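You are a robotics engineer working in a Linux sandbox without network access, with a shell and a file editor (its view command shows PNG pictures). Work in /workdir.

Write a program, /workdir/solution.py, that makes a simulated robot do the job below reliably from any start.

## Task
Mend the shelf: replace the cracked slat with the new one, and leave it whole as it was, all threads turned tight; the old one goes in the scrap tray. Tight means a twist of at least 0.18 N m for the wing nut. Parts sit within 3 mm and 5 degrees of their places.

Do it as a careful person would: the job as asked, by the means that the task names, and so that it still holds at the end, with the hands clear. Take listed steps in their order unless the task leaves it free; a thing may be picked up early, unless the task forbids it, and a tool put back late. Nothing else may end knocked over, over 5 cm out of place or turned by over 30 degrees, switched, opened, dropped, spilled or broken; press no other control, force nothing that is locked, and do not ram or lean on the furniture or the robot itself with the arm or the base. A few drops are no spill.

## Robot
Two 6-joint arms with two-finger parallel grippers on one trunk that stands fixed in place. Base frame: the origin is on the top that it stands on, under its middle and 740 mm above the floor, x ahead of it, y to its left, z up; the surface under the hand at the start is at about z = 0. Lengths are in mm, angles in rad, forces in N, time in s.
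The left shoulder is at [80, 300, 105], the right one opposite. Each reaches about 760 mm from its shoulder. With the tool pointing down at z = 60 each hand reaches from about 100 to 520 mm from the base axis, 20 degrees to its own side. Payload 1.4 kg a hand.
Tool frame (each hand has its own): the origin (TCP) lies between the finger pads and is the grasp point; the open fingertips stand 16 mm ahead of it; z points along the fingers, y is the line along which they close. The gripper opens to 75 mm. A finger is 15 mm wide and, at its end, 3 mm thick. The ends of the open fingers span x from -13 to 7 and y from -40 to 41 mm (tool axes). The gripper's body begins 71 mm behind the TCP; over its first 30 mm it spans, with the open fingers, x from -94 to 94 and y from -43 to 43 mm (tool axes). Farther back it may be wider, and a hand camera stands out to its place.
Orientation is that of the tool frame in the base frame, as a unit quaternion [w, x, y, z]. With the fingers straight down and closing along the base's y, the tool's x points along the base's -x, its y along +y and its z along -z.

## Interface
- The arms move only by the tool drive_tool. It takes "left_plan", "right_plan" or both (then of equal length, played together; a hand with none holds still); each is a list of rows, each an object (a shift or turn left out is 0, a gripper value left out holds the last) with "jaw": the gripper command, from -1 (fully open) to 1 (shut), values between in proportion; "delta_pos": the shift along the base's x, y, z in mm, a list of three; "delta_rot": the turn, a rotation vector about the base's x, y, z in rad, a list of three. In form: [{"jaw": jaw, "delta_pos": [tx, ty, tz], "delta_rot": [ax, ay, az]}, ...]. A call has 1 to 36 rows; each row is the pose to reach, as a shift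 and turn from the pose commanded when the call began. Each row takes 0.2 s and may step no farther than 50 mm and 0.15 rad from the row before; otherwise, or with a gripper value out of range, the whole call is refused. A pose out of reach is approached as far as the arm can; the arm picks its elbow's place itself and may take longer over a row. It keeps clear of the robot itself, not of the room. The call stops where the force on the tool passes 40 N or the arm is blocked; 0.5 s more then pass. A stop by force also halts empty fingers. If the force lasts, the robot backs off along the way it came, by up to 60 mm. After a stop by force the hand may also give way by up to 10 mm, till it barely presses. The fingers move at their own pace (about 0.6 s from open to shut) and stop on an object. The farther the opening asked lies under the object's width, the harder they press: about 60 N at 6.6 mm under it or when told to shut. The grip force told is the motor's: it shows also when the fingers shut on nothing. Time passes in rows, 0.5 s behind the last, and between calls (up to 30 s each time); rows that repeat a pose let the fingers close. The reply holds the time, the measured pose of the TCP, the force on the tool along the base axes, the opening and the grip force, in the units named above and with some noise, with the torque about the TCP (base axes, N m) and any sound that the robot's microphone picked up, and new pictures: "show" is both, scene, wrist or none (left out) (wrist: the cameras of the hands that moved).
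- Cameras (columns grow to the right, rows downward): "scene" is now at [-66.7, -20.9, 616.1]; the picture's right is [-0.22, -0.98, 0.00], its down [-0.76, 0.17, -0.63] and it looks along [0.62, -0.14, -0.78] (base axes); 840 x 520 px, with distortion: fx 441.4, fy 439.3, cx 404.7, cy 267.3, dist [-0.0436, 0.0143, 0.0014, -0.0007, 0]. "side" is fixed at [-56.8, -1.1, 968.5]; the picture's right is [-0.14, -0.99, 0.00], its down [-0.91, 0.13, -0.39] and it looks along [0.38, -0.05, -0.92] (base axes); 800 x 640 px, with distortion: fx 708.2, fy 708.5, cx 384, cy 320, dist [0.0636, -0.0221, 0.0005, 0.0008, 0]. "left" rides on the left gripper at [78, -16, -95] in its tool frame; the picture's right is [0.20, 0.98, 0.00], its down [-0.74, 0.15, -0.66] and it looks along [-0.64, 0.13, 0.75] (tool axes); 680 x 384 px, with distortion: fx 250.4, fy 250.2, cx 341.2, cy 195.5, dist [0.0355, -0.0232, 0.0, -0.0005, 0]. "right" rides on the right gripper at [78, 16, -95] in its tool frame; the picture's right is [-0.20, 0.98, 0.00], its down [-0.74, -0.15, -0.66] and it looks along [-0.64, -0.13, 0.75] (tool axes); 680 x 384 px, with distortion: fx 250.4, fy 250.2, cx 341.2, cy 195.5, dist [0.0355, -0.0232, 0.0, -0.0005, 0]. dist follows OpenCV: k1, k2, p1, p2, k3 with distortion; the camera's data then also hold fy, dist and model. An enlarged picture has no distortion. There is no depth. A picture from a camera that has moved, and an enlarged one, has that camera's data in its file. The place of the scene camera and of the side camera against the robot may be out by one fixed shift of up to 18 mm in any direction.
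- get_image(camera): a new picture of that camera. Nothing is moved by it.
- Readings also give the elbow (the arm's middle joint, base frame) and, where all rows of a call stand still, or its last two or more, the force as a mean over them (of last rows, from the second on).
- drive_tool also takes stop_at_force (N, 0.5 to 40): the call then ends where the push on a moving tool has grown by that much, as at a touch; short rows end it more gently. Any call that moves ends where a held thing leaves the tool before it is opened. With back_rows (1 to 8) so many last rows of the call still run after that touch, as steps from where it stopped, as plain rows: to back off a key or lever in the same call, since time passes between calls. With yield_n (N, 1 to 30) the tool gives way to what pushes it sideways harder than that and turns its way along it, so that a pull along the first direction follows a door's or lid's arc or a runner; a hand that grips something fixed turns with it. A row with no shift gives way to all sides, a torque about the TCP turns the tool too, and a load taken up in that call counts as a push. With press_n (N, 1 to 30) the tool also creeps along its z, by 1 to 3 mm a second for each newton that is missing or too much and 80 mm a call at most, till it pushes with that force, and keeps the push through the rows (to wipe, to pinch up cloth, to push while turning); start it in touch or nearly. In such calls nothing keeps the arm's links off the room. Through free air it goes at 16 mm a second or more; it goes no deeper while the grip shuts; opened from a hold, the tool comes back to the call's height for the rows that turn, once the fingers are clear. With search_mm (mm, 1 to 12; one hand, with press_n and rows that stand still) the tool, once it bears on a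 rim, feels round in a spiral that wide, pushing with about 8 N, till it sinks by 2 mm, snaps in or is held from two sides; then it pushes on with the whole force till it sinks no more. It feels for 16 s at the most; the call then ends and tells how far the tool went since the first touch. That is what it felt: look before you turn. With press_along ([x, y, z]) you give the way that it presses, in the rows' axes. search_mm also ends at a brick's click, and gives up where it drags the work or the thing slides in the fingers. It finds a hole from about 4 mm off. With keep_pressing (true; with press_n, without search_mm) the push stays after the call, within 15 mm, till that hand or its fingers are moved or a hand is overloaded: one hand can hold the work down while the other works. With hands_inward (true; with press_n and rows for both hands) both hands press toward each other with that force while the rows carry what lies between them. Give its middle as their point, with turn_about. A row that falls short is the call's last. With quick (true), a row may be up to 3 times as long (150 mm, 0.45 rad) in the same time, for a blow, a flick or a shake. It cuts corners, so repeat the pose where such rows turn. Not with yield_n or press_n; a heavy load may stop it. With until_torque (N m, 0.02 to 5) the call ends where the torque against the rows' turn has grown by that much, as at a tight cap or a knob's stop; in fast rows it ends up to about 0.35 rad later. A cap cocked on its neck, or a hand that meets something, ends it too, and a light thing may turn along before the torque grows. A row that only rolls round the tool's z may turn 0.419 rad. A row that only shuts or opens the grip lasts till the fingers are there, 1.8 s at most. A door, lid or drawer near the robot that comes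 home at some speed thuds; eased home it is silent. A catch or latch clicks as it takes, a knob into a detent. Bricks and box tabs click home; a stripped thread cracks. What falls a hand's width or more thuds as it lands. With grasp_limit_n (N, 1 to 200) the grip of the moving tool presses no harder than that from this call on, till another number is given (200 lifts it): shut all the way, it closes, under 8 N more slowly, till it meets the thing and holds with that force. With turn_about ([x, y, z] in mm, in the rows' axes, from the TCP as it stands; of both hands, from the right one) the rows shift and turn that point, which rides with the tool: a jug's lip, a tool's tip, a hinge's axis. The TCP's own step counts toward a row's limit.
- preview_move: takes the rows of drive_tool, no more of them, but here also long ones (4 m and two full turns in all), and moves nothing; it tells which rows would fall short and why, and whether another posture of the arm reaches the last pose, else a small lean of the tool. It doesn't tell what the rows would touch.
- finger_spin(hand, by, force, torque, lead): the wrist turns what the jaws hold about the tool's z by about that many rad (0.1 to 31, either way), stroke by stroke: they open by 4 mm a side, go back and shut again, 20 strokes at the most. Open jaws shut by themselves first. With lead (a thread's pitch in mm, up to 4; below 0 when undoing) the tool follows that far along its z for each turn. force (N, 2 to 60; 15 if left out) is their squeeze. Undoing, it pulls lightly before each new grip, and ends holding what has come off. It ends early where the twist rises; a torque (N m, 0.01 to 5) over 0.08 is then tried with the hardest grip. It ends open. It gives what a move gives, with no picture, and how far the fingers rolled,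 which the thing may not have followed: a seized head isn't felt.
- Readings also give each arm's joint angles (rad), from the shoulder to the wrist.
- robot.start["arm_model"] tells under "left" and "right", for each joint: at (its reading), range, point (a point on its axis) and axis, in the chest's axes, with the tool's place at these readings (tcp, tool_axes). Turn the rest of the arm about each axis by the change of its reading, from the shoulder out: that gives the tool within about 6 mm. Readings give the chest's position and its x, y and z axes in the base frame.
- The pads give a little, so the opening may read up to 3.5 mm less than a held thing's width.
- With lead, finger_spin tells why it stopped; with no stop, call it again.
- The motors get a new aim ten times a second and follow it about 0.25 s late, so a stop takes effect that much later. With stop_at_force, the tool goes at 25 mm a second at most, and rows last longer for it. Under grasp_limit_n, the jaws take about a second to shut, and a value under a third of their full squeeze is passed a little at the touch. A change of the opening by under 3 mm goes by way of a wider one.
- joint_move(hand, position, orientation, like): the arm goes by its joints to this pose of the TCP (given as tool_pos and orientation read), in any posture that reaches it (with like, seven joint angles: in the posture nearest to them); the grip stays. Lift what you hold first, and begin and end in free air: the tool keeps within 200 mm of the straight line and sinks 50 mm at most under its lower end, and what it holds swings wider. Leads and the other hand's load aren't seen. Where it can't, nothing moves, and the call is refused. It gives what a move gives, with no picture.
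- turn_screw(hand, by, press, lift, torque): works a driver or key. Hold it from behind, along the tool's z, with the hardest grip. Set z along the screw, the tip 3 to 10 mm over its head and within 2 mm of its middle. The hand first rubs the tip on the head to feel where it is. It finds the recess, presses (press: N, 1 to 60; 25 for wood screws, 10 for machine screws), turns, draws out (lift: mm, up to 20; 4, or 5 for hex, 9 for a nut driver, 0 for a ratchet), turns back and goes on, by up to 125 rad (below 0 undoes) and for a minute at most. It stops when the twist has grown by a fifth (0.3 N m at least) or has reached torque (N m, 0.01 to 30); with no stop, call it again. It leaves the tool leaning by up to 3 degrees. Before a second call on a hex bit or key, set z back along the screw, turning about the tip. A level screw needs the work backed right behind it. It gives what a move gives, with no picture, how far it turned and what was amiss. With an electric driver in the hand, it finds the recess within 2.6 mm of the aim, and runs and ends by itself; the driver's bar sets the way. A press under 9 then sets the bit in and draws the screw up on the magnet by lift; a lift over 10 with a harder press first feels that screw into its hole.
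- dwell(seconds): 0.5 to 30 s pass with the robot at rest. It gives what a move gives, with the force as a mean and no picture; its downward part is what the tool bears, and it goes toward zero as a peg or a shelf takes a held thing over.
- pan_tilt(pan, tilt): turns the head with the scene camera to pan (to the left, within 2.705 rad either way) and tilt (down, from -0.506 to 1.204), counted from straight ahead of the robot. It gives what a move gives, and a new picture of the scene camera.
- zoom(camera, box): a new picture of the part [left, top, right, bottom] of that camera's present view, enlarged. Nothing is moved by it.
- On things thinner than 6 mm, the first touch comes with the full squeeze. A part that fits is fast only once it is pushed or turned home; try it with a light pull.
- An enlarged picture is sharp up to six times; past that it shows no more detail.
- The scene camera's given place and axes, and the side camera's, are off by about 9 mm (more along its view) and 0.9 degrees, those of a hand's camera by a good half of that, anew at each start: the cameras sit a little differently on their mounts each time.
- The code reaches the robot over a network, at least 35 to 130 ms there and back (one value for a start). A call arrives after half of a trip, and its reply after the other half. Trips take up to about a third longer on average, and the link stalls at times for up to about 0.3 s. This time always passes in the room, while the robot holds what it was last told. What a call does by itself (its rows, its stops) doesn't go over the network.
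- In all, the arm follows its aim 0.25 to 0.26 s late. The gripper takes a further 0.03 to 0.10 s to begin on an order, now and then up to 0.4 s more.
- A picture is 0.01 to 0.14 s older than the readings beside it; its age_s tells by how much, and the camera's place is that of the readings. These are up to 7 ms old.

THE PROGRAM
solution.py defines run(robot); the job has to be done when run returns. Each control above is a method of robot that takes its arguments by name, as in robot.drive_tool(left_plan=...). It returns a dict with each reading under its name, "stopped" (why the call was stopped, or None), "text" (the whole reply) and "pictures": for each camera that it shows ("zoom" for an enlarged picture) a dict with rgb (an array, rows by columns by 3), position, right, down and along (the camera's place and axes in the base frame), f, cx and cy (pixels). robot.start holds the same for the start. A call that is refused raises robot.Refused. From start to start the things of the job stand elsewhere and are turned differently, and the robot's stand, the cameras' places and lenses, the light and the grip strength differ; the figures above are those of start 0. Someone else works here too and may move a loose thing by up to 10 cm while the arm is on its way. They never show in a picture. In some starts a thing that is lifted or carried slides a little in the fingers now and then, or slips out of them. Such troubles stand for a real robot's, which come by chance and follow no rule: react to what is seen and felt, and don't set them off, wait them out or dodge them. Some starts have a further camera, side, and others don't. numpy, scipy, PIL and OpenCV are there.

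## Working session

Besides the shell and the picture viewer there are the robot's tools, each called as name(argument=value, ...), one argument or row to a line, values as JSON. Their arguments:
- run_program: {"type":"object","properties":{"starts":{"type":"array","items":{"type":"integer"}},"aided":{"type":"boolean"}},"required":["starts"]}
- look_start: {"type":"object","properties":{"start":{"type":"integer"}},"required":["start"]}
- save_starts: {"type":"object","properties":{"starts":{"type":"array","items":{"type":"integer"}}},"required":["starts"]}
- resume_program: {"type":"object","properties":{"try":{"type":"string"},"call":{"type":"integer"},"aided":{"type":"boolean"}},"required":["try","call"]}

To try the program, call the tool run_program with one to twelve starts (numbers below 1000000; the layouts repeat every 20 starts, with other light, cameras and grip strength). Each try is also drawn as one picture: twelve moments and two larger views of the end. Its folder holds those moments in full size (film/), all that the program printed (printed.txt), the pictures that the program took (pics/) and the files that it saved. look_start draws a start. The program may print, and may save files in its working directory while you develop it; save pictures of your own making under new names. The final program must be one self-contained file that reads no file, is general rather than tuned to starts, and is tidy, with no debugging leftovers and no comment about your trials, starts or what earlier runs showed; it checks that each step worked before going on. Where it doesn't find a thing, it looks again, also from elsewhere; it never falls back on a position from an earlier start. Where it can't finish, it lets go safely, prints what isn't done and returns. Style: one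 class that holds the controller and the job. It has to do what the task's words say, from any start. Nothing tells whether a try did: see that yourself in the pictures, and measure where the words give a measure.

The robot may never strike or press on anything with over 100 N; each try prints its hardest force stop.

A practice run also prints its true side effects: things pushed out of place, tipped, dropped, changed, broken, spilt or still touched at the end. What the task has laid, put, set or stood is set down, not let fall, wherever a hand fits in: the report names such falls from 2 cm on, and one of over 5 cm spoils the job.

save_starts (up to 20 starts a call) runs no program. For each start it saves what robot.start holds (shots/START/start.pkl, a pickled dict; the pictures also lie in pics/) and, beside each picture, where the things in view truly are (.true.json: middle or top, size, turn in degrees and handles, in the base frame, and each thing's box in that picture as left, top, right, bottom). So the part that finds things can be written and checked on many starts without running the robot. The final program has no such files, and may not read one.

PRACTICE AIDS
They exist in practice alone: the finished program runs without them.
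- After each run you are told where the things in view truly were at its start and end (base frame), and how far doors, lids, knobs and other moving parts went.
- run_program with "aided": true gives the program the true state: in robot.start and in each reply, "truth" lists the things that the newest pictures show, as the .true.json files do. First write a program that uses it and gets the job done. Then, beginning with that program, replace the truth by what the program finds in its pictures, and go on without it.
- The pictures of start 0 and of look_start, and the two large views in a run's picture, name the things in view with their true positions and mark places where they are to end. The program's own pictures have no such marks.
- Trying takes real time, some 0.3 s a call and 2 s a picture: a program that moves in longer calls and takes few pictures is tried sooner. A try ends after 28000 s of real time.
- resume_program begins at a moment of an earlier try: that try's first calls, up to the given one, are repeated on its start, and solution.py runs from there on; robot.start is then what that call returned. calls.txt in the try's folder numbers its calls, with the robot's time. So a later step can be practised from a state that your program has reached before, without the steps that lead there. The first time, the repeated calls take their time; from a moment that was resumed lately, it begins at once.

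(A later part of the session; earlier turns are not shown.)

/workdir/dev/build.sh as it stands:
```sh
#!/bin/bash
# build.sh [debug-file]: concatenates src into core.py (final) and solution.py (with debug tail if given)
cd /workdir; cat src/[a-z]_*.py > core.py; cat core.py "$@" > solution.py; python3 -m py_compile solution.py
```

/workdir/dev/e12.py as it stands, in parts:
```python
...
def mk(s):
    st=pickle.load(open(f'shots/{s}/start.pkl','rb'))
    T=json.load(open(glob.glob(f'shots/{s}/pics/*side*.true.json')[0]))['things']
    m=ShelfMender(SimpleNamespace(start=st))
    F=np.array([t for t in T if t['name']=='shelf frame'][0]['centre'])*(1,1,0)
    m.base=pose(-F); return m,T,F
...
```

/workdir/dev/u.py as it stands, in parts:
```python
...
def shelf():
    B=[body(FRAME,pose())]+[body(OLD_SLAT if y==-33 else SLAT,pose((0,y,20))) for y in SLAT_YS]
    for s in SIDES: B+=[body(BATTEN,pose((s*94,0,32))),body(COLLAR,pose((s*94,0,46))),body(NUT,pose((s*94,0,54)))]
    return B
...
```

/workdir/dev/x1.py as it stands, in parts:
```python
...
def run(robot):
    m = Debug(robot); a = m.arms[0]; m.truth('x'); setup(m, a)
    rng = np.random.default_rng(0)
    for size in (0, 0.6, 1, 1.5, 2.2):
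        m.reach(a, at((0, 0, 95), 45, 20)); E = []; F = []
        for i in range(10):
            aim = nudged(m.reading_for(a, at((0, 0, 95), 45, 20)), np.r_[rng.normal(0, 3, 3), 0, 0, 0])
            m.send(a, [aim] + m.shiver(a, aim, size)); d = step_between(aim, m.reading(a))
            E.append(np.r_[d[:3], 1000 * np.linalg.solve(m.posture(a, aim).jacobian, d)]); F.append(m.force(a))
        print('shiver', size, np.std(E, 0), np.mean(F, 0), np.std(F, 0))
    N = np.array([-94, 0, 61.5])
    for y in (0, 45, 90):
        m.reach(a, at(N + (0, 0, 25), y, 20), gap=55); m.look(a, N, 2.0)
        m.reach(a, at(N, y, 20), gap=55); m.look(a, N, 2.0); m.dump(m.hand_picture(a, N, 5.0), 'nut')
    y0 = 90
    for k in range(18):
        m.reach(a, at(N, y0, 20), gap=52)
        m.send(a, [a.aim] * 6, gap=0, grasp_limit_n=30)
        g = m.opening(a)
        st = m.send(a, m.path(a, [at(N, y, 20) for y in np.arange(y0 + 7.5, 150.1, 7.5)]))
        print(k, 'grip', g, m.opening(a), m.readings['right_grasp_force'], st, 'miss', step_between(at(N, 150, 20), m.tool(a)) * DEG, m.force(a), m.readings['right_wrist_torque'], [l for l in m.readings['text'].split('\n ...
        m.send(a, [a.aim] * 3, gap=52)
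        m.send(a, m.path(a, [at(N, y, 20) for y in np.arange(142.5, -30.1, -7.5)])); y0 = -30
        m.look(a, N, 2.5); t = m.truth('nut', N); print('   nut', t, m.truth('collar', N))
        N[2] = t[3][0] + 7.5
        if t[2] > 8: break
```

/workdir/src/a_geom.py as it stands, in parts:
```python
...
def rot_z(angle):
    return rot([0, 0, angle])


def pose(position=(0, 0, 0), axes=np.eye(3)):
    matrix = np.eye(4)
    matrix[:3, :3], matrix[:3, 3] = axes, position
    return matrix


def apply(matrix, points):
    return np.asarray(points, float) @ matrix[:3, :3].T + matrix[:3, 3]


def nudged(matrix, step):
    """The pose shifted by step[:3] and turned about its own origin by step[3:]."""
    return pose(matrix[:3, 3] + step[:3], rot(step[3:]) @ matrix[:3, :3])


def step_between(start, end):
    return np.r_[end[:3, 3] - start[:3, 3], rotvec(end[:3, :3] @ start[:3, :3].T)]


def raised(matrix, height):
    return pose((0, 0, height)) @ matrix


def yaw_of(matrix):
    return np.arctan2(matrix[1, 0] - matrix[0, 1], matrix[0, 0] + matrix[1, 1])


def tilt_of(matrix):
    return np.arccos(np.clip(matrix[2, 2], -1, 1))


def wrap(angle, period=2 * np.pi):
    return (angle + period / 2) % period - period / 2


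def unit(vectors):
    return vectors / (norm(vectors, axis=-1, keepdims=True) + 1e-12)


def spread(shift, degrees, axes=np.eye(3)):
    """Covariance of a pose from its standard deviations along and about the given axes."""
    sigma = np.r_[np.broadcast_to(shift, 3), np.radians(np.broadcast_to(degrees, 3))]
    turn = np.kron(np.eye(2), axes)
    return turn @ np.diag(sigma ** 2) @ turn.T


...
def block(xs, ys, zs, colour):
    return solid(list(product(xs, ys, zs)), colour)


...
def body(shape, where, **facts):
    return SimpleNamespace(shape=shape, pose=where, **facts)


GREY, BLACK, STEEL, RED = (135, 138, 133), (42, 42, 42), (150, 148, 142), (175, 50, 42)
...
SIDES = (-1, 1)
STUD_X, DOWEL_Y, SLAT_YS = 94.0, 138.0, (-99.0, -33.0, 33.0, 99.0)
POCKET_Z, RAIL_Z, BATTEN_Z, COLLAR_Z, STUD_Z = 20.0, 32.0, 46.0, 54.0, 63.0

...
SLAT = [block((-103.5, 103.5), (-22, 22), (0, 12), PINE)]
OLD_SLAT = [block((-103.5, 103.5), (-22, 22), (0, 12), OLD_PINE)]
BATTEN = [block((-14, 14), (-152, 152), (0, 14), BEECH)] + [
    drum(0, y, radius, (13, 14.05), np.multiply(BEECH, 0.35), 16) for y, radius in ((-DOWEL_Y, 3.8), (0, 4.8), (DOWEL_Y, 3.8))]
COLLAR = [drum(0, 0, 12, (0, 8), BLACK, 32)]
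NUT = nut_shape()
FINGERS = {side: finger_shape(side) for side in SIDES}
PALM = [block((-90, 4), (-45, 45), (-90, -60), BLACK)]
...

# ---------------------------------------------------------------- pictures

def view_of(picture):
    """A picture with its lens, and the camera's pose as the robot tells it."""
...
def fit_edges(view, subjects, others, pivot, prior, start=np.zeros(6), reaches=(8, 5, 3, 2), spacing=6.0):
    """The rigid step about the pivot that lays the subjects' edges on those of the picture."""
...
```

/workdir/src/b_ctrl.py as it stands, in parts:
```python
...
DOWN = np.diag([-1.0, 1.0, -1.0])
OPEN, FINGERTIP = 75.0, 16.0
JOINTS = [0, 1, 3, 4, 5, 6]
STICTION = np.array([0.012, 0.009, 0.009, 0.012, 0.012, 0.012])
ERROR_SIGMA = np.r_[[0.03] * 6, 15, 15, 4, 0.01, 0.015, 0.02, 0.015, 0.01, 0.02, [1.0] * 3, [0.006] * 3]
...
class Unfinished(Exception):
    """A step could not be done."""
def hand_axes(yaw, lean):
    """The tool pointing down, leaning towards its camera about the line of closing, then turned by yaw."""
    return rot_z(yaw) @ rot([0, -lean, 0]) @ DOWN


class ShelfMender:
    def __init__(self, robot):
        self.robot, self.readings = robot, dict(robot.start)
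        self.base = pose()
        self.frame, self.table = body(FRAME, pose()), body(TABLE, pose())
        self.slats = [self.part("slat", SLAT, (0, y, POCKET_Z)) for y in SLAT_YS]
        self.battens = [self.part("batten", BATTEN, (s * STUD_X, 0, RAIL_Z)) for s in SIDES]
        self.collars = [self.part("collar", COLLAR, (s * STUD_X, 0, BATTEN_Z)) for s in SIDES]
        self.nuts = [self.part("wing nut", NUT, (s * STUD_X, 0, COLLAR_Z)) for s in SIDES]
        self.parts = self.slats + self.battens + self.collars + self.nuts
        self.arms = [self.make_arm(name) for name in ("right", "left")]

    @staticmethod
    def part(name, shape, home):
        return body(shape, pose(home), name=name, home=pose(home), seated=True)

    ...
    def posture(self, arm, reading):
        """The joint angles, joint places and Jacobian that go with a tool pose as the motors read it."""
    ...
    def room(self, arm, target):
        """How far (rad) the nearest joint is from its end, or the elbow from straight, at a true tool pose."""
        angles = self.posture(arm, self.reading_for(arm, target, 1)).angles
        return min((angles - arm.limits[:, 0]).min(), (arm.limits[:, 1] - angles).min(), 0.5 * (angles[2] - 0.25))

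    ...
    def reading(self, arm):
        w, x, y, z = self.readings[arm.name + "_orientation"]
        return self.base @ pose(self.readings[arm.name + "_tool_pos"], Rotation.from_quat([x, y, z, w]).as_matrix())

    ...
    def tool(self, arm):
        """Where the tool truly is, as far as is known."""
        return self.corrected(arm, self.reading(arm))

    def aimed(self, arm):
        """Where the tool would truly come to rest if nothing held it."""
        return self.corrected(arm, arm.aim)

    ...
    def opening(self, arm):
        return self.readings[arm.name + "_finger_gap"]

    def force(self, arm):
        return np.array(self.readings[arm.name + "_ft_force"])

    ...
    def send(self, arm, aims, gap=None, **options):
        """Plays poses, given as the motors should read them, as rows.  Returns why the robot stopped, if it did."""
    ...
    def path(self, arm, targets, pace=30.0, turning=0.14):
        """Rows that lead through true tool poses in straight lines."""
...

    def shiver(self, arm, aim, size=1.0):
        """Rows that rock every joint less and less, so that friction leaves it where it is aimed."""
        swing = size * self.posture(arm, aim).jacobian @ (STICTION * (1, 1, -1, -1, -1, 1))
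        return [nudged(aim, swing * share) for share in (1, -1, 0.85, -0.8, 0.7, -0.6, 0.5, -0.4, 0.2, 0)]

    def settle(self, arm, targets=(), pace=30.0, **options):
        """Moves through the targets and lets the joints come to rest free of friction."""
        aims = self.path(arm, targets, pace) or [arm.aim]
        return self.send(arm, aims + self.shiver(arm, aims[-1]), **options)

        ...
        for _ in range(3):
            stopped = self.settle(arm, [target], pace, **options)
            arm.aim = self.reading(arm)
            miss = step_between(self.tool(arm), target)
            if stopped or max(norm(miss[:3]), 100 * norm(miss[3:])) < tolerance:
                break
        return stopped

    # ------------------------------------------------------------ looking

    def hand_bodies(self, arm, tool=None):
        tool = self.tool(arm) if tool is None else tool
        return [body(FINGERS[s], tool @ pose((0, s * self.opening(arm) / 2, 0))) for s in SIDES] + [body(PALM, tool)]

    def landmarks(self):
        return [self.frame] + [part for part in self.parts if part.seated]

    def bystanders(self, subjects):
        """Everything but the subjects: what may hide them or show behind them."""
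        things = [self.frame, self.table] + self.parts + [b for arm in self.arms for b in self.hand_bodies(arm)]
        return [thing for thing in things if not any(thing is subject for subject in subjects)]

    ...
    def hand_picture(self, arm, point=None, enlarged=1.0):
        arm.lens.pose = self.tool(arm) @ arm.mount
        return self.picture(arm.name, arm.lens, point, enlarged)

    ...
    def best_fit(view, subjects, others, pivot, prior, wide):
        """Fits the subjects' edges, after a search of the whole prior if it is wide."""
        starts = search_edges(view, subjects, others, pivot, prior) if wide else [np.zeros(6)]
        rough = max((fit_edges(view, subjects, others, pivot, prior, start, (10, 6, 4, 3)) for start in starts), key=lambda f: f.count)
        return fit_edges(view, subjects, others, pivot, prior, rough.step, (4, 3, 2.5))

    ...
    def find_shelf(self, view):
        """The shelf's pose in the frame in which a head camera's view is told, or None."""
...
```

```bash
cd /workdir && python3 - <<'E'
s=open('src/a_geom.py').read()
s=s.replace('''FINGERS = {side''','''TRAY = [block((-130, 130), (-55, 55), (0, TRAY_Z), RED)] + [wall for s in SIDES for wall in (
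    block((-125, 125), (s * 57, s * 60), (0, 35), RED), block((s * 132, s * 135), (-50, 50), (0, 35), RED))]
FINGERS = {side''')
s=s.replace('''POCKET_Z, RAIL_Z, BATTEN_Z, COLLAR_Z, STUD_Z = 20.0, 32.0, 46.0, 54.0, 63.0''','''TRAY_Z, POCKET_Z, RAIL_Z, DOWEL_Z, BATTEN_Z, COLLAR_Z, STUD_Z = 4.0, 20.0, 32.0, 40.0, 46.0, 54.0, 63.0
THREAD_Z, PITCH = 61.3, 1.25''')
open('src/a_geom.py','w').write(s)

s=open('src/b_ctrl.py').read()
s=s.replace('''

class ShelfMender:''','''

def holds(width, yaws, points):
    """Ways to grip a part across a width: the hand's yaw (degrees) and the place of its pads, on the part."""
    return [SimpleNamespace(width=width, yaw=np.radians(yaw), point=np.array(point, float)) for point in points for yaw in yaws]


def hand_at(point, yaw, lean):
    return pose(point, hand_axes(yaw, lean)) @ pose((0, 0, -PAD))


HUB_HOLDS, WING_HOLDS = holds(16.6, (90, -90), [(0, 0, 7)]), holds(41, (0, 180), [(0, 0, 14)])
KINDS = {
    "slat": dict(shape=SLAT, small=False, holds=holds(44, (0, 180), [(x, 0, 7) for x in (0, -35, 35)]), rims=[RAIL_Z]),
    "batten": dict(shape=BATTEN, small=False, holds=holds(28, (90, -90), [(0, y, 8) for y in (0, -35, 35)]), rims=[STUD_Z, DOWEL_Z]),
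    "collar": dict(shape=COLLAR, small=True, holds=holds(24, (0, 30, -30, 180, 150, -150), [(0, 0, 5.3)]), rims=[STUD_Z]),
    "wing nut": dict(shape=NUT, small=True, holds=HUB_HOLDS, rims=[])}


class ShelfMender:''')
s=s.replace("OPEN, FINGERTIP = 75.0, 16.0","OPEN, PAD, SLACK = 75.0, 12.0, 15.0\nLEANS = np.radians([10, 15, 20, 25, 30])")
s=s.replace('''self.part("slat", SLAT, ''','''self.part("slat", ''').replace('''"batten", BATTEN, ''','''"batten", ''').replace('''"collar", COLLAR, ''','''"collar", ''').replace('''"wing nut", NUT, ''','''"wing nut", ''')
s=s.replace('''    def part(name, shape, home):
        return body(shape, pose(home), name=name, home=pose(home), seated=True)''','''    def part(name, home):
        return SimpleNamespace(name=name, pose=pose(home), home=pose(home), seated=name != "wing nut", **KINDS[name])''')
s=s.replace('''        rough = max((fit_edges(view, subjects, others, pivot, prior, start, (10, 6, 4, 3)) for start in starts), key=lambda f: f.count)
        return fit_edges(view, subjects, others, pivot, prior, rough.step, (4, 3, 2.5))''','''        scale = max(1.0, round(0.8 * view.focal[0] / norm(pivot - view.pose[:3, 3])) / 2)
        fits = [fit_edges(view, subjects, others, pivot, prior, start, scale * np.array([10, 6, 4, 3])) for start in starts]
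        rough = max(fits, key=lambda fit: fit.count * fit.share)
        return fit_edges(view, subjects, others, pivot, prior, rough.step, scale * np.array([4, 3, 2.5]))''')
s=s.replace('''    # ------------------------------------------------------------ looking
''','''    def eased(self, arm, target):
        """The pose with the tool leaning towards the arm's foot as little as the joints allow."""
        across = unit(np.cross(target[:3, 3] - apply(self.base, arm.foot), (0, 0, 1)))
        leaning = [nudged(target, np.r_[0, 0, 0, across * angle]) for angle in np.arange(0, 0.7, 0.05)]
        return next((option for option in leaning if self.room(arm, option) > 0.03), target)

    def bearing(self, arm, point):
        x, y, _ = point - apply(self.base, arm.foot)
        return np.arctan2(y, x)

    def swing(self, arm, start, end):
        """Poses from one to another, the hand turning the way round that its wrist allows."""
        bearings = [self.bearing(arm, tool[:3, 3]) for tool in (start, end)]
        first, last = (bearing + wrap(yaw_of(tool[:3, :3] @ DOWN) - bearing) for bearing, tool in zip(bearings, (start, end)))
        spin = np.r_[0, 0, 0, 0, 0, last - first]
        rest = step_between(start, nudged(end, -spin))
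        count = int(max(norm(rest[:3]) / 88, (abs(last - first) + norm(rest[3:])) / 0.41)) + 1
        return [nudged(nudged(start, rest * share), spin * share) for share in np.arange(1, count + 1) / count]

    def travel(self, arm, target, height=112.0, corner=None, **options):
        """Goes up, across and down.  Unless a corner is given, the hand turns clear of what stands behind the shelf."""
        start, end = (raised(tool, max(0, height - tool[2, 3])) for tool in (self.aimed(arm), target))
        if corner is not None:
            stops = [start, pose((*corner, end[2, 3]), start[:3, :3]), end]
        elif norm(step_between(start, end) * (1, 1, 0, 50, 50, 50)) > 80:
            stops = [start, *(pose((min(0, -15 - tool[0, 3]), 0, 0)) @ tool for tool in (start, end)), end]
        else:
            stops = [start, end]
        route = [start] + [tool for a, b in zip(stops, stops[1:]) for tool in self.swing(arm, a, b)]
        stopped = self.settle(arm, [self.eased(arm, tool) for tool in route + [target]], **options)
        arm.aim = self.reading(arm)
        return stopped

    def ease_to(self, arm, target):
        """Moves a short way slowly, the joints rocking so that friction does not pull the tool off its line."""
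        aims = self.path(arm, [target], 2.0)
        swing = self.posture(arm, aims[-1]).jacobian @ ROCKING
        rocked = [nudged(aim, swing * 0.7 * (-1) ** k) for k, aim in enumerate(aims[::-1])][::-1]
        return self.send(arm, rocked + self.shiver(arm, aims[-1])[5:])

    # ------------------------------------------------------------ looking
''')
s=s.replace("STICTION = np.array([0.012, 0.009, 0.009, 0.012, 0.012, 0.012])","ROCKING = np.array([0.012, 0.009, -0.009, -0.012, -0.012, 0.012])")
s=s.replace("def shiver(self, arm, aim, size=1.0):","def shiver(self, arm, aim):").replace("size * self.posture(arm, aim).jacobian @ (STICTION * (1, 1, -1, -1, -1, 1))","self.posture(arm, aim).jacobian @ ROCKING")
s+='''
    def locate(self, arm, part, prior, enlarged=None):
        """Corrects a part's pose, which is known to within the prior, from the hand's camera."""
        point = apply(part.pose, (0, 0, 8))
        view = self.look(arm, point, enlarged or (2.0 if part.small else 1.0))
        if part.small:
            view = self.hand_picture(arm, point, 3.5)
        return self.fit_part(view, part, prior)

    def fit_part(self, view, part, prior):
        fit = self.best_fit(view, [part], self.bystanders([part]), part.pose[:3, 3], prior, np.trace(prior[:3, :3]) > 9)
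        found = fit.share > 0.5 and fit.count > 20
        if found:
            part.pose = nudged(part.pose, fit.step)
        return found
'''
open('src/b_ctrl.py','w').write(s)
E
cat > src/c_handle.py <<'E'

    # ------------------------------------------------------------ handling parts

    @staticmethod
    def carry_height(part):
        return STUD_Z + (8 if part.small else 19)

    def within_reach(self, arm, part, where, hand):
        """Whether the arm can hold a part, with the hand placed so on it, at a pose and above it."""
        above = raised(where, self.carry_height(part) - where[2, 3])
        return all(self.room(arm, level @ hand) > 0.07 for level in (above, where))

    def plan_move(self, part, start, goal):
        """The handiest arm and grip that take a part from one pose to another, or None."""
        plans = []
        for arm, hold, turn in product(self.arms, part.holds, (0, np.pi)):
            end = goal @ pose(axes=rot_z(turn))
            for lean in LEANS:
                hand = hand_at(hold.point, hold.yaw, lean)
                if self.within_reach(arm, part, start, hand) and self.within_reach(arm, part, end, hand):
                    cost = lean + 0.003 * norm(hold.point[:2]) - 0.1 * min(self.room(arm, at @ hand) for at in (start, end))
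                    plans.append(SimpleNamespace(cost=cost, arm=arm, hand=hand, width=hold.width, goal=end))
                    break
        return min(plans, key=lambda plan: plan.cost, default=None)

    def shut(self, arm, width):
        """Shuts the fingers and tells whether they stopped on something of that width."""
        self.send(arm, [arm.aim] * 2, gap=0)
        return abs(self.opening(arm) + 1 - width) < 3.5

    def let_go(self, arm):
        arm.held = None
        self.send(arm, [arm.aim] * 2, gap=min(self.opening(arm) + SLACK, OPEN))

    def take_hold(self, arm, part):
        """Notes how a gripped part lies in the hand: the pads have centred it between them."""
        arm.held, arm.grip, arm.width = part, inv(self.tool(arm)) @ part.pose, self.opening(arm)
        part.seated = False

    def still_held(self, arm):
        return self.opening(arm) > arm.width - 3

    def pick(self, part, plan):
        arm = plan.arm
        self.travel(arm, raised(part.pose @ plan.hand, 45), gap=plan.width + SLACK)
        play = (1, 1) if part.seated else (6, 4)
        if not self.locate(arm, part, spread((play[0], play[0], 0.3), (0.2, 0.2, play[1]))):
            return False
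        self.reach(arm, raised(part.pose @ plan.hand, 14), 1.5)
        self.locate(arm, part, spread((1, 1, 0.3), (0.2, 0.2, 1)))
        self.reach(arm, part.pose @ plan.hand, 0.9, pace=5)
        if not self.shut(arm, plan.width):
            self.let_go(arm)
            return False
        self.locate(arm, part, spread((0.7, 0.7, 0.2), (0.2, 0.2, 1)))
        self.take_hold(arm, part)
        self.send(arm, self.path(arm, [raised(self.tool(arm), self.carry_height(part) - part.pose[2, 3])], 6))
        return self.still_held(arm)

    def see_grip(self, arm):
        """Finds how the held part now lies in the hand."""
        part, axes = arm.held, self.tool(arm)[:3, :3]
        found = (self.locate(arm, part, spread((0.5, 0.3, 0.5), (0.7, 1.5, 0.7), axes))
                 or self.locate(arm, part, spread((6, 0.5, 4), (2, 6, 2), axes)))
        arm.grip = inv(self.tool(arm)) @ part.pose
        return found

    def jiggle(self, arm, where, size):
        """Rubs the held part round a pose, so that it slips over a rim that it rests on."""
        turn = 0 if arm.held.small else 0.008
        phases = np.linspace(0, 4 * np.pi, 25)[1:]
        steps = [size * np.sin(a / 4) ** 0.5 * np.array([np.cos(a), np.sin(a), 0, 0, 0, turn * np.sin(2.5 * a)]) for a in phases]
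        return self.send(arm, self.path(arm, [nudged(where, step) @ inv(arm.grip) for step in steps]))

    def lower(self, arm, goal, rims):
        """Lowers the held part to the goal past the heights at which it may catch.  Tells whether it got there."""
        part = arm.held
        for rim in rims:
            below = raised(goal, rim - 6 - goal[2, 3])
            self.ease_to(arm, below @ inv(arm.grip))
            for size in (4, 6, 8, 10, None):
                if part.pose[2, 3] < rim - 2.5:
                    break
                if size is None:
                    return False
                self.jiggle(arm, below, size)
        self.ease_to(arm, raised(goal, -2) @ inv(arm.grip))
        return part.pose[2, 3] < goal[2, 3] + 1.5

    def bring_over(self, arm, goal, height):
        """Carries the held part to a height right above the goal."""
        part, above = arm.held, raised(goal, height - goal[2, 3])
        ends = sorted([part.pose[:2, 3], goal[:2, 3]], key=lambda end: abs(end[1]))
        corner = (ends[0][0], ends[1][1]) if part.small else None
        self.travel(arm, above @ inv(arm.grip), self.carry_height(part) + inv(arm.grip)[2, 3], corner)
        if not self.still_held(arm):
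            return False
        self.see_grip(arm)
        self.reach(arm, raised(above, -5) @ inv(arm.grip))
        return self.still_held(arm)

    def place(self, arm, goal, rims=()):
        part = arm.held
        if not self.bring_over(arm, goal, max([*rims, goal[2, 3]]) + 9):
            return False
        down = self.lower(arm, goal, rims)
        self.let_go(arm)
        self.settle(arm, [raised(self.aimed(arm), 25)], pace=8)
        self.locate(arm, part, spread((1.5, 1.5, 1), 1.5))
        return down

    def move_part(self, part, goal, rims=()):
        plan = self.plan_move(part, part.pose, goal)
        self.make_way(plan.arm)
        return self.pick(part, plan) and self.place(plan.arm, plan.goal, rims)

    def make_way(self, arm):
        for other in self.arms:
            if other is not arm and norm(step_between(self.tool(other), other.rest)[:3]) > 60:
                self.travel(other, other.rest)
        if arm is not None and not arm.ready:
            self.prepare(arm)

    def prepare(self, arm):
        """Learns where a hand and its camera truly are, from its fingers and from views of the shelf."""
        self.calibrate_camera(arm)
        side = np.sign(arm.foot[1])
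        for point, yaw in (((-60, 60 * side, 135), -30), ((0, 40 * side, 115), -95), ((-60, 0, 105), 10)):
            self.travel(arm, hand_at(point, np.radians(yaw * side), LEANS[0]))
            self.look(arm)
        arm.ready = True
E
cat > src/d_nut.py <<'E'

    # ------------------------------------------------------------ turning the wing nuts

    def plan_turning(self, nut):
        """The arm, lean and range of the hand's yaw for work on a nut on its stud."""
        yaws, plans = np.radians(np.arange(-115, 116, 5)), []
        for arm, lean in product(self.arms, LEANS):
            points = [apply(nut.home, (0, 0, z)) for z in (6, 28)]
            usable = [yaw for yaw in yaws if all(self.room(arm, hand_at(point, yaw, lean)) > 0.07 for point in points)]
            if usable:
                span = usable[-1] - usable[0]
                cost = lean + 3 * max(0, 1.9 - span) - 0.1 * span
                plans.append(SimpleNamespace(cost=cost, arm=arm, lean=lean, middle=usable[0] + span / 2, span=span))
        if not plans:
            raise Unfinished("a wing nut is out of reach")
        return min(plans, key=lambda plan: plan.cost)

    def see_nut(self, arm, nut):
        """Finds how high a nut is on its stud and how its wings stand."""
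        point = apply(nut.pose, (0, 0, 8))
        self.look(arm, point, 2.0)
        view, others = self.hand_picture(arm, point, 3.5), self.bystanders([nut])
        prior, fits = spread((0.1, 0.1, 1.0), (0.3, 0.3, 8)), []
        for yaw in np.radians(np.arange(0, 180, 10)):
            guess = pose((*nut.home[:2, 3], nut.pose[2, 3]), rot_z(yaw))
            fit = self.best_fit(view, [body(NUT, guess)], others, guess[:3, 3], prior, False)
            fits.append((fit.share, nudged(guess, fit.step)))
        share, where = max(fits, key=lambda fit: fit[0])
        if share > 0.45:
            nut.pose = where
        return share

    def stroke(self, nut, plan, way):
        """Grips the nut by its hub or its wings and turns it as far as the wrist goes, or until it is tight."""
        arm, foot = plan.arm, np.r_[nut.home[:2, 3], nut.pose[2, 3]]
        first = plan.middle - way * plan.span / 2
        lost, hold = min(((way * (yaw_of(nut.pose) + hold.yaw - first) + 0.1) % (2 * np.pi) - 0.1, number)
                         for number, hold in enumerate(HUB_HOLDS + WING_HOLDS))
        hold = (HUB_HOLDS + WING_HOLDS)[hold]
        start = hand_at(foot + hold.point, first + way * max(lost, 0), plan.lean)
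        self.settle(arm, self.swing(arm, self.aimed(arm), start))
        arm.aim = self.reading(arm)
        if norm(step_between(self.tool(arm), start)[:3]) > 1.2:
            self.reach(arm, start, 1.2)
        self.shut(arm, hold.width)
        self.take_hold(arm, nut)
        return self.twist(nut, arm, way * (plan.span - max(lost, 0)))

    def twist(self, nut, arm, angle, **options):
        axis, start = pose(nut.home[:3, 3]), self.aimed(arm)
        angles = np.linspace(0, angle, int(abs(angle) / 0.12) + 2)[1:]
        screws = [axis @ pose((0, 0, PITCH * a / (2 * np.pi)), rot_z(a)) @ inv(axis) for a in angles]
        return self.send(arm, self.path(arm, [screw @ start for screw in screws]), **options)

    def straddle(self, nut, plan):
        """Brings the open fingers round the nut."""
        self.travel(plan.arm, hand_at(apply(nut.pose, (0, 0, 28)), plan.middle, plan.lean), height=0, gap=58)

    def stir(self, nut, plan, turns):
        """Spins a freely running nut with the shut fingertips against one of its wings."""
        arm, foot = plan.arm, np.r_[nut.home[:2, 3], nut.pose[2, 3]]

        def beside(angle, height):
            offset = rot_z(plan.middle) @ (21 * np.cos(angle), 18 * np.sin(angle), height)
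            return self.eased(arm, hand_at(foot + offset, plan.middle, max(plan.lean, 0.3)))

        first = yaw_of(nut.pose) + np.pi / 2 - plan.middle
        self.send(arm, self.path(arm, [raised(self.aimed(arm), foot[2] + 44 - self.aimed(arm)[2, 3])], 8))
        self.travel(arm, beside(first, 34), height=0)
        self.shut(arm, 0)
        circle = [beside(first + 2 * np.pi * turn, 12 + PITCH * turn) for turn in np.linspace(0, turns, int(abs(turns) * 16) + 2)]
        last = first + 2 * np.pi * turns - 0.4 * np.sign(turns)
        stopped = self.send(arm, self.path(arm, circle + [beside(last, z + PITCH * turns) for z in (12, 12, 36)], 9))
        nut.pose = raised(nut.pose, PITCH * turns)
        self.send(arm, [arm.aim] * 2, gap=58)
        self.straddle(nut, plan)
        return stopped

    def unscrew(self, nut):
        """Turns a nut until it comes off in the hand."""
        plan = self.plan_turning(nut)
        arm = plan.arm
        self.make_way(arm)
        self.travel(arm, hand_at(apply(nut.pose, (0, 0, 40)), plan.middle, plan.lean), gap=58)
        loose = False
        for _ in range(20):
            self.see_nut(arm, nut)
            left = (THREAD_Z - nut.pose[2, 3]) / PITCH
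            if loose and left > 1.5:
                self.stir(nut, plan, min(left - 0.6, 3))
                continue
            self.stroke(nut, plan, 1)
            loose = True
            if left < 1.2:
                before, resting = nut.pose[2, 3], self.aimed(arm)
                self.ease_to(arm, raised(resting, 7))
                if nut.pose[2, 3] > before + 3.5:
                    return arm
                self.send(arm, self.path(arm, [resting]))
            arm.held = None
            self.send(arm, [arm.aim] * 2, gap=58)
        raise Unfinished("a wing nut does not come off")
E
cat > dev/dbg.py <<'E'


import pickle, time
np.set_printoptions(suppress=True, precision=1, linewidth=200)
DEG = np.array([1, 1, 1, 57.3, 57.3, 57.3])


def show(T):
    return '[%.1f %.1f %.1f y%.1f t%.1f]' % (*T[:3, 3], np.degrees(yaw_of(T)), np.degrees(tilt_of(T)))


class Tap:
    def __init__(self, robot, outer):
        self.__dict__.update(r=robot, o=outer, calls=0, start=robot.start, Refused=robot.Refused)

    def __getattr__(self, k):
        def f(**kw):
            self.calls += 1
            r = getattr(self.r, k)(**kw)
            if 'truth' in r: self.o.readings['truth'] = r['truth']
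            if r.get('pictures'): self.o.raw = list(r['pictures'].values())[0]
            odd = [l for l in r['text'].split('\n') if 'sound' in l or 'heard' in l]
            if r.get('stopped') or odd: self.o.say('!!', k, r.get('stopped'), odd)
            return r
        return f


def traced(name, after=None):
    def f(self, *a, **k):
        self.depth += 1
        if after is None: self.say('>', name, *[x.name for x in a if hasattr(x, 'name')])
        try:
            r = getattr(ShelfMender, name)(self, *a, **k)
            self.say('<', name, getattr(r, 'name', r), after(self, *a, **k) if after else '')
        finally:
            self.depth -= 1
        return r
    return f


def heldinfo(s, arm, *a, **k):
    return '%s gap %.1f F %s Tz %.2f' % (s.about(arm.held) if arm.held else '', s.opening(arm), s.force(arm), s.readings[arm.name + '_wrist_torque'][2])


class Debug(ShelfMender):
    n = depth = 0
    save = True

    def __init__(self, robot):
        super().__init__(Tap(robot, self))
        f = [t for t in robot.start.get('truth', []) if t['name'] == 'shelf frame']
        self.F0 = np.array(f[0]['centre']) * (1, 1, 0) if f else np.zeros(3)

    def say(self, *a):
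        print('%d %ds' % (self.robot.calls, self.readings['time']) + ' ' * self.depth, *a)

    def truth(self, name, near):
        T = self.readings.get('truth') or []
        c = [(np.r_[(np.array(t['centre']) - self.F0)[:2], t['foot_top_z'][0]], t['yaw'] + 90, t['tilt']) for t in T if name in t['name'] and 'centre' in t]
        return '%s y%d t%d' % min(c, key=lambda a: norm(a[0] - near)) if c else ''

    def about(self, part):
        return show(part.pose) + ' true ' + self.truth(part.name, part.pose[:3, 3])

    def picture(self, camera, lens, point=None, enlarged=1.0):
        v = super().picture(camera, lens, point, enlarged)
        self.n += 1
        v.n = self.n
        self.view = v
        return v

    def dump(self, v, tag):
        if not self.save: return
        names = ('FRAME', 'SLAT', 'OLD_SLAT', 'BATTEN', 'COLLAR', 'NUT', 'TRAY')
        parts = [([k for k in names if globals()[k] is p.shape][0], p.pose, p.seated) for p in self.parts]
        d = dict(v.__dict__, rgb=cv2.imencode('.png', self.raw['rgb'])[1], parts=parts, hands=[(self.tool(a), self.opening(a)) for a in self.arms], truth=self.readings.get('truth'), F0=self.F0,
                 readings=[self.reading(a) for a in self.arms], tag=tag, base=self.base)
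        pickle.dump(d, open(f'v{v.n:03d}.pkl', 'wb'))

    def best_fit(self, *a):
        self.fit = ShelfMender.best_fit(*a)
        return self.fit

    def look(self, arm, point=None, enlarged=1.0):
        before = self.tool(arm)
        v = super().look(arm, point, enlarged)
        self.say(f'  look v{v.n} {arm.name[0]} x{enlarged} {v.placed} {self.fit.share:.2f} {self.fit.count}', step_between(before, self.tool(arm)) * DEG)
        self.dump(v, 'look')
        return v

    def fit_part(self, v, part, prior):
        r = super().fit_part(v, part, prior)
        self.say(f'  fit v{v.n} {part.name} {r} {self.fit.share:.2f} {self.fit.count}', self.fit.step * DEG, self.about(part))
        self.dump(v, self.parts.index(part) if False else [p is part for p in self.parts].index(True))
        return r

    def see_nut(self, arm, nut):
        r = super().see_nut(arm, nut)
        self.say(f'  nut v{self.n}', np.round(r, 2), self.about(nut))
        self.dump(self.view, [p is nut for p in self.parts].index(True))
        return r

    def calibrate_camera(self, arm):
        r = super().calibrate_camera(arm)
        self.say(f'  cal v{self.n} {r} {self.fit.share:.2f} {self.fit.count}', arm.mount[:3, 3])
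        self.view.pose = self.tool(arm) @ arm.mount
        self.dump(self.view, 'cal')
        return r

    reach = traced('reach', lambda s, arm, t, *a, **k: step_between(t, s.tool(arm)) * DEG)
    ease_to = traced('ease_to', lambda s, arm, t: str(step_between(t, s.tool(arm)) * DEG) + heldinfo(s, arm))
    shut = traced('shut', heldinfo)
    jiggle = traced('jiggle', heldinfo)
    twist = traced('twist', lambda s, nut, arm, angle, **k: '%d ' % np.degrees(angle) + heldinfo(s, arm))
    stir = traced('stir', lambda s, nut, plan, turns: '%.2f' % turns)
    for _n in ('pick', 'place', 'move_part', 'unscrew', 'prepare', 'lower'):
        locals()[_n] = traced(_n)
E
cat > dev/x2.py <<'E'


def setup(m):
    T = m.find_shelf(view_of(m.readings['pictures']['scene']))
    m.base = inv(pose(T[:3, 3] * (1, 1, 0), rot_z(yaw_of(T))))
    for b in m.arms:
        b.aim = b.last_look = m.reading(b); b.ready = False
        s = np.sign(b.foot[1])
        b.rest = m.base @ hand_at((330, 430 * s, 125), 0.4 * s, 0.15)
    m.slats[1].shape = OLD_SLAT


def run(robot):
    m = Debug(robot); setup(m)
    m.make_way(None)
    for nut, x in zip(m.nuts, (-48, 22)):
        arm = m.unscrew(nut)
        goals = [pose((x, 33, 32), rot_z(y)) for y in (np.pi / 2, -np.pi / 2)]
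        m.place(arm, max(goals, key=lambda g: m.room(arm, g @ inv(arm.grip))))
    for c, x in zip(m.collars, (-48, 10)):
        m.move_part(c, pose((x, 99, 32)))
    for b, y in zip(m.battens, (-144, -97)):
        m.move_part(b, pose((-20, y, 32), rot_z(np.pi / 2)))
    m.move_part(m.slats[1], pose((-175, 30, 0), rot_z(np.pi / 2)))
    a = m.arms[0]; m.make_way(a)
    for p, y in (((-94, -33, 75), 90), ((94, -33, 75), 60), ((60, -33, 75), 0), ((-94, 138, 60), 30)):
        m.travel(a, hand_at(p, np.radians(y), 0.2), gap=75); m.look(a); m.dump(m.hand_picture(a, np.array(p) * (1, 1, 0) + (0, 0, 35), 3.0), 'x')
E
dev/build.sh dev/dbg.py dev/x2.py
```

```text
(no output)
```

run_program(
  starts=[0,3,11],
  aided=true,
)

```text
start 0: the program ran to its end; ended at 539 s after 227 calls; force stops 1, the hardest at 44 N; side effects: none; picture: runs/006_start0/film.png
truly, at the start (base frame, mm): slat middle [328.0, 2.0, 26.0], turned -90.0 degrees; slat middle [328.0, -64.0, 26.0], turned -90.0 degrees; slat middle [286.0, -353.0, 6.0], turned 105.0 degrees; slat middle [328.0, -196.0, 26.0], turned -90.0 degrees; holding batten middle [234.0, -97.0, 39.0], turned -90.0 degrees; spacer collar middle [234.0, -97.0, 50.0], turned -90.0 degrees; holding batten middle [422.0, -97.0, 39.0], turned -90.0 degrees; spacer collar middle [422.0, -97.0, 50.0], turned -90.0 degrees; wing nut middle [234.0, -97.0, 64.0], turned -90.0 degrees; wing nut middle [422.0, -97.0, 64.0], turned -90.0 degrees; cracked slat middle [328.0, -130.0, 26.0], turned -90.0 degrees; scrap top [333.0, 283.0, 4.0], turned -90.0 degrees; scrap tray middle [333.0, 283.0, 18.0], turned -90.0 degrees; shelf frame middle [328.0, -97.0, 32.0], turned -90.0 degrees; leaflet middle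 [585.0, -69.0, 133.0], turned -92.0 degrees
truly, at the end (base frame, mm): slat middle [316.0, 0.0, 34.0], turned -87.0 degrees; slat middle [320.0, -66.0, 36.0], turned -87.0 degrees; slat middle [286.0, -353.0, 6.0], turned 105.0 degrees; slat middle [326.0, -197.0, 39.0], turned -87.0 degrees; holding batten middle [228.0, -103.0, 55.0], turned -87.0 degrees; spacer collar middle [229.0, -102.0, 66.0], turned -57.0 degrees; holding batten middle [415.0, -93.0, 44.0], turned -87.0 degrees; spacer collar middle [346.0, 2.0, 42.0], turned -85.0 degrees; wing nut middle [229.0, -102.0, 81.0], turned -136.0 degrees; wing nut middle [352.0, -64.0, 50.0], turned -176.0 degrees; cracked slat middle [323.0, -131.0, 37.0], turned -87.0 degrees; scrap top [333.0, 283.0, 4.0], turned -90.0 degrees; shelf frame middle [321.0, -98.0, 42.0], turned -87.0 degrees; scrap tray middle [333.0, 283.0, 18.0], turned -90.0 degrees; leaflet middle [585.0, -69.0, 133.0], turned -92.0 degrees
70s    > lower right
198 473s     < ease_to None [ 1.2  2.   2.5  0.7 -0.3  0.1][11.3 101.3 32.5 y0.1 t0.8] true [ 11. 102.  32.] y2 t1 gap 22.0 F [1.2 1.8 0.3] Tz 0.02
198 473s    < lower True 
201 477s     look v61 r x2.0 True 0.67 548 [-0.2 -0.1 -0.2 -0.1  0.  -0.1]
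202 477s     fit v62 collar True 0.84 93 [-0.4  0.4 -0.2 -0.7  1.4  0.1] [11.0 101.7 32.3 y0.1 t1.2] true [ 11. 102.  32.] y2 t0
202 477s   < place True 
202 477s  < move_part True 
202 477s  > move_part batten
202 477s   > pick batten
204 483s     look v63 r x1.0 True 0.63 531 [-0.4 -0.  -0.6 -0.  -0.1  0.2]
204 483s     fit v63 batten True 0.84 78 [ 0.1  0.1  0.1 -0.  -0.   0. ] [-93.9 0.1 32.1 y0.0 t0.0] true [-94.  -1.  32.] y0 t0
205 486s    < reach None [-0.2  0.9  0.9  0.   0.   0.2]
206 486s     look v64 r x1.0 True 0.62 475 [ 0.3  0.3 -0.1  0.1  0.   0.1]
206 486s     fit v64 batten True 0.78 78 [ 0.   0.1  0.1 -0.  -0.  -0. ] [-93.9 0.2 32.2 y-0.0 t0.0] true [-94.  -1.  32.] y0 t0
207 490s    < reach None [-0.3 -0.7 -0.2  0.  -0.2 -0. ]
208 491s    < shut True  gap 27.4 F [-0.3 -0.7  0.1] Tz 0.05
209 491s     look v65 r x1.0 True 0.63 487 [ 0.6 -0.5  0.1  0.  -0.  -0.1]
209 491s     fit v65 batten True 0.79 89 [-0.1 -0.  -0.   0.   0.   0.2] [-94.0 0.2 32.2 y0.1 t0.0] true [-94.  -1.  32.] y0 t0
210 494s   < pick True 
210 494s   > place right
211 494s   !! drive_tool stopped in row 14 (right hand): the force on the tool passed its limit at 44 N (the readings are from after the stop); the commanded pose is now the measured one []
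211 497s   < place False 
211 497s  < move_part False 
211 497s  > move_part batten
211 497s   > pick batten
213 503s     look v66 r x1.0 False 0.29 200 [-0.2  0.5  0.3 -0.1  0.   0. ]
213 503s     fit v66 batten False 0.00 0 [ 0.1 -0.  -0.  -0.   0.  -0. ] [94.0 0.0 32.0 y0.0 t0.0] true [87.  4. 32.] y3 t4
213 503s   < pick False 
213 503s  < move_part False 
213 503s  > move_part slat
213 503s   > pick slat
215 511s     look v67 r x1.0 True 0.61 514 [  3.9   1.1 -10.2   1.2  -2.7  -2.2]
215 511s     fit v67 slat False 0.42 23 [-0.   0.3  0.  -0.   0.   0.4] [0.0 -33.0 20.0 y0.0 t0.0] true [ -5. -34.  25.] y3 t4
215 511s   < pick False 
215 511s  < move_part False 
217 518s   look v68 r x1.0 False 0.31 172 [-3.1 -0.9  8.7 -1.   2.2  1.9]
220 525s   look v70 r x1.0 False 0.24 207 [-0.2 -0.1  0.5 -0.1  0.1  0.1]
223 530s   look v72 r x1.0 True 0.67 475 [ 4.3 -2.7 -6.6  1.1 -1.9 -2.2]
226 537s   look v74 r x1.0 False 0.31 216 [-3.4  2.2  5.7 -1.   1.7  1.9]

start 3: the program ran to its end; ended at 504 s after 203 calls; force stops 2, the hardest at 44 N; side effects: sh frame was pushed out of place; picture: runs/006_start3/film.png
truly, at the start (base frame, mm): slat middle [378.0, 52.0, 26.0], turned -90.0 degrees; slat middle [378.0, -14.0, 26.0], turned -90.0 degrees; slat middle [384.0, -401.0, 6.0], turned 37.0 degrees; slat middle [378.0, -146.0, 26.0], turned -90.0 degrees; holding batten middle [284.0, -47.0, 39.0], turned -90.0 degrees; spacer collar middle [284.0, -47.0, 50.0], turned -90.0 degrees; holding batten middle [472.0, -47.0, 39.0], turned -90.0 degrees; spacer collar middle [472.0, -47.0, 50.0], turned -90.0 degrees; wing nut middle [284.0, -47.0, 64.0], turned -90.0 degrees; wing nut middle [472.0, -47.0, 64.0], turned -90.0 degrees;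 cracked slat middle [378.0, -80.0, 26.0], turned -90.0 degrees; scrap top [383.0, 333.0, 4.0], turned -90.0 degrees; scrap tray middle [383.0, 333.0, 18.0], turned -90.0 degrees; shelf frame middle [378.0, -47.0, 32.0], turned -90.0 degrees; leaflet middle [624.0, -71.0, 133.0], turned -87.0 degrees
truly, at the end (base frame, mm): slat middle [114.0, 35.0, 31.0], turned -5.0 degrees; slat middle [180.0, 29.0, 35.0], turned -5.0 degrees; slat middle [384.0, -401.0, 6.0], turned 37.0 degrees; slat middle [312.0, 18.0, 42.0], turned -5.0 degrees; holding batten middle [204.0, -67.0, 51.0], turned -5.0 degrees; spacer collar middle [203.0, -67.0, 62.0], turned -18.0 degrees; holding batten middle [220.0, 120.0, 48.0], turned -5.0 degrees; spacer collar middle [220.0, 121.0, 59.0], turned -5.0 degrees; wing nut middle [203.0, -67.0, 77.0], turned -41.0 degrees; wing nut middle [220.0, 121.0, 75.0], turned -55.0 degrees; cracked slat middle [246.0, 24.0, 38.0], turned -5.0 degrees; scrap top [383.0, 333.0, 4.0], turned -90.0 degrees; shelf frame middle [213.0, 26.0, 42.0], turned -5.0 degrees; scrap tray middle [383.0, 333.0, 18.0], turned -90.0 degrees; leaflet middle [625.0, -71.0, 133.0], turned -87.0 degrees
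172 426s  > move_part slat
172 426s   > pick slat
174 435s     look v53 r x1.0 True 0.47 353 [-3.6 -0.9 -4.6 -0.3  2.5 -0.3]
174 435s     fit v53 slat True 0.59 34 [ 0.   0.1  0.  -0.   0.  -0.1] [0.0 -32.9 20.0 y-0.1 t0.0] true [ 32. -32.  20.] y0 t4
175 439s    < reach None [ 0.5  0.2 -1.3 -0.1  0.  -0.1]
176 439s     look v54 r x1.0 True 0.44 342 [-0.8  0.4 -0.8 -0.1  0.6  0.1]
176 439s     fit v54 slat False 0.39 27 [ 0.   0.1  0.  -0.   0.   0. ] [0.0 -32.9 20.0 y-0.1 t0.0] true [ 32. -32.  20.] y0 t4
179 448s    < reach None [-0.5  1.  -1.1  0.1  0.1  0.1]
180 450s    < shut True [-2.0 -32.3 19.8 y90.2 t10.2] true [-64.   1.  55.] y-35 t4 gap 43.1 F [-1.1 -0.5  0.2] Tz 0.01
181 450s     look v55 r x1.0 False 0.28 239 [ 0.6  0.1  1.2  0.1 -0.6  0.1]
181 450s     fit v55 slat False 0.40 20 [ 0.   0.6  0.  -0.  -0.  -0.1] [0.0 -32.9 20.0 y-0.1 t0.0] true [ 32. -32.  20.] y0 t4
182 454s   < pick True 
182 454s   > place right
184 460s     look v56 r x1.0 False 0.06 29 [ 1.3  0.2  2.7  0.2 -1.4  0.1]
184 460s     fit v56 slat False 0.08 9 [-0.1  0.  -0.   1.7 -0.1 -0.2] [-136.9 44.2 35.9 y86.5 t10.2] true [-133.   71.   29.] y86 t5
185 460s     look v57 r x1.0 False 0.07 32 [ 0.  0.  0.  0. -0.  0.]
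185 460s     fit v57 slat False 0.22 36 [-0.  17.   9.  -5.8  1.4  1.1] [-136.9 44.2 35.9 y86.5 t10.2] true [-133.   71.   29.] y86 t5
187 465s    !! drive_tool stopped in row 6 (right hand): the force on the tool passed its limit at 41 N (the readings are from after the stop); the commanded pose is now the measured one []
187 466s    < reach stopped in row 6 (right hand): the force on the tool passed its limit at 41 N (the readings are from after the stop); the commanded pose is now the measured one [ 40.5  12.3  30.5   2.6 -11.1  -3.2]
187 466s    > lower right
188 474s     < ease_to None [37.3 13.3 34.3  4.3 -8.6 -3. ][-134.7 44.6 32.8 y87.0 t9.6] true [-130.   71.   29.] y85 t4 gap 43.3 F [ 4.5 -4.2 19.7] Tz -0.44
188 474s    < lower False 
191 478s     look v58 r x1.0 False 0.05 17 [ 0.  0.  0.  0. -0.  0.]
191 478s     fit v58 slat False 0.02 2 [-0.4  0.   0.   0.2 -0.1 -0.5] [-134.7 44.6 32.8 y87.0 t9.6] true [-133.   71.   29.] y85 t5
191 478s   < place False 
191 478s  < move_part False 
193 484s   look v59 r x1.0 False 0.07 57 [ 0.  0.  0.  0. -0.  0.]
196 490s   look v61 r x1.0 False 0.12 55 [ 0.  0.  0.  0. -0.  0.]
199 496s   look v63 r x1.0 False 0.11 69 [ 0.  0.  0.  0. -0.  0.]
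202 503s   look v65 r x1.0 False 0.21 86 [ 0.  0.  0.  0. -0.  0.]

start 11: the program ran to its end; ended at 751 s after 303 calls; force stops 1, the hardest at 40 N; side effects: sh frame was pushed out of place; picture: runs/006_start11/film.png
truly, at the start (base frame, mm): slat middle [378.0, 102.0, 26.0], turned -90.0 degrees; slat middle [378.0, 36.0, 26.0], turned -90.0 degrees; slat middle [389.0, -287.0, 6.0], turned -111.0 degrees; slat middle [378.0, -96.0, 26.0], turned -90.0 degrees; holding batten middle [284.0, 3.0, 39.0], turned -90.0 degrees; spacer collar middle [284.0, 3.0, 50.0], turned -90.0 degrees; holding batten middle [472.0, 3.0, 39.0], turned -90.0 degrees; spacer collar middle [472.0, 3.0, 50.0], turned -90.0 degrees; wing nut middle [284.0, 3.0, 64.0], turned -90.0 degrees; wing nut middle [472.0, 3.0, 64.0], turned -90.0 degrees; cracked slat middle [378.0, -30.0, 26.0], turned -90.0 degrees; scrap top [383.0, 383.0, 4.0], turned -90.0 degrees; scrap tray middle [383.0, 383.0, 18.0], turned -90.0 degrees; shelf frame middle [378.0, 3.0, 32.0], turned -90.0 degrees; leaflet middle [628.0, -30.0, 133.0], turned -85.0 degrees
truly, at the end (base frame, mm): slat middle [141.0, 120.0, 34.0], turned -30.0 degrees; slat middle [198.0, 87.0, 34.0], turned -30.0 degrees; slat middle [389.0, -287.0, 6.0], turned -111.0 degrees; slat middle [312.0, 21.0, 34.0], turned -30.0 degrees; holding batten middle [275.0, -40.0, 52.0], turned -117.0 degrees; spacer collar middle [212.0, 56.0, 4.0], turned -25.0 degrees; holding batten middle [273.0, 153.0, 40.0], turned -30.0 degrees; spacer collar middle [274.0, 153.0, 51.0], turned -23.0 degrees; wing nut middle [204.0, 18.0, 11.0], turned -145.0 degrees; wing nut middle [275.0, 153.0, 68.0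], turned -105.0 degrees; cracked slat middle [255.0, 43.0, 41.0], turned -27.0 degrees; scrap top [383.0, 383.0, 4.0], turned -90.0 degrees; shelf frame middle [227.0, 70.0, 40.0], turned -30.0 degrees; scrap tray middle [383.0, 383.0, 18.0], turned -90.0 degrees; leaflet middle [628.0, -30.0, 133.0], turned -85.0 degrees
 < lower False 
265 654s   !! drive_tool stopped in row 1 (right hand): the force on the tool passed its limit at 40 N (the readings are from after the stop); the commanded pose is now the measured one []
267 658s     look v79 r x1.0 True 0.53 312 [ 0.1 -1.2 -0.3 -0.1  0.1 -0.1]
267 658s     fit v79 batten False 0.48 87 [ 0.2 -0.3  1.  -0.5 -0.2  0.2] [-19.4 -140.8 42.9 y-89.9 t1.3] true [ -19. -141.   42.] y-90 t1
267 658s   < place False 
267 658s  < move_part False 
267 658s  > move_part batten
268 664s   > pick batten
270 672s     look v80 l x1.0 True 0.51 345 [ 1.   0.2 -0.1 -0.  -0.1  0.1]
270 672s     fit v80 batten True 0.62 47 [-0.1 -0.   0.  -0.  -0.   0.1] [93.9 -0.0 32.0 y0.1 t0.0] true [95. -1. 32.] y0 t0
273 681s    < reach None [-0.6  0.8  0.1  0.1  0.1 -0.2]
274 681s     look v81 l x1.0 True 0.54 404 [-0.  -0.1 -0.   0.1 -0.1  0. ]
274 681s     fit v81 batten False 0.42 37 [-0.1 -0.   0.1  0.1 -0.  -0.1] [93.9 -0.0 32.0 y0.1 t0.0] true [95. -1. 32.] y0 t0
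277 690s    < reach None [-0.7 -0.9  0.4 -0.1 -0.  -0. ]
278 692s    < shut False  gap 36.8 F [-0.3 -0.6 -0.3] Tz -0.02
279 693s   < pick False 
279 693s  < move_part False 
279 693s  > move_part slat
281 702s   > pick slat
283 708s     look v82 r x1.0 True 0.70 498 [-0.1 -0.1  0.8 -0.2  0.1 -0.1]
283 708s     fit v82 slat True 0.65 41 [ 0.  -0.3  0.  -0.   0.   0.3] [0.0 -33.3 20.0 y0.3 t0.0] true [  0. -33.  20.] y0 t0
285 714s    < reach None [ 0.2  0.2 -0.9 -0.2 -0.  -0.1]
286 714s     look v83 r x1.0 True 0.63 502 [-0.3 -0.  -0.   0.  -0.  -0.1]
286 714s     fit v83 slat True 0.74 53 [-0.   0.1  0.  -0.   0.  -0. ] [0.0 -33.3 20.0 y0.3 t0.0] true [  0. -33.  20.] y0 t0
287 718s    < reach None [ 0.7 -0.3 -0.2  0.1  0.  -0.1]
288 720s    < shut True  gap 43.1 F [-0.6 -0.7 -0.6] Tz -0.03
289 720s     look v84 r x1.0 True 0.57 446 [-0.  -0.1 -0.3 -0.  -0.  -0. ]
289 720s     fit v84 slat True 0.56 34 [ 0.  -0.1  0.  -0.   0.1 -0.1] [0.0 -33.3 20.1 y0.2 t0.1] true [  0. -34.  20.] y0 t0
290 723s   < pick True 
290 723s   > place right
291 723s   !! drive_tool stopped in row 16 (right hand): the held thing left the tool; the commanded pose is now the measured one []
291 726s   < place False 
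291 726s  < move_part False 
293 731s   look v85 r x1.0 False 0.09 47 [ 0.7 -0.1 -0.2  0.1 -0.  -0. ]
296 737s   look v87 r x1.0 False 0.13 37 [ 0. -0. -0.  0. -0. -0.]
299 743s   look v89 r x1.0 False 0.11 42 [ 0. -0. -0.  0. -0. -0.]
302 750s   look v91 r x1.0 False 0.08 73 [ 0. -0. -0.  0. -0. -0.]
```

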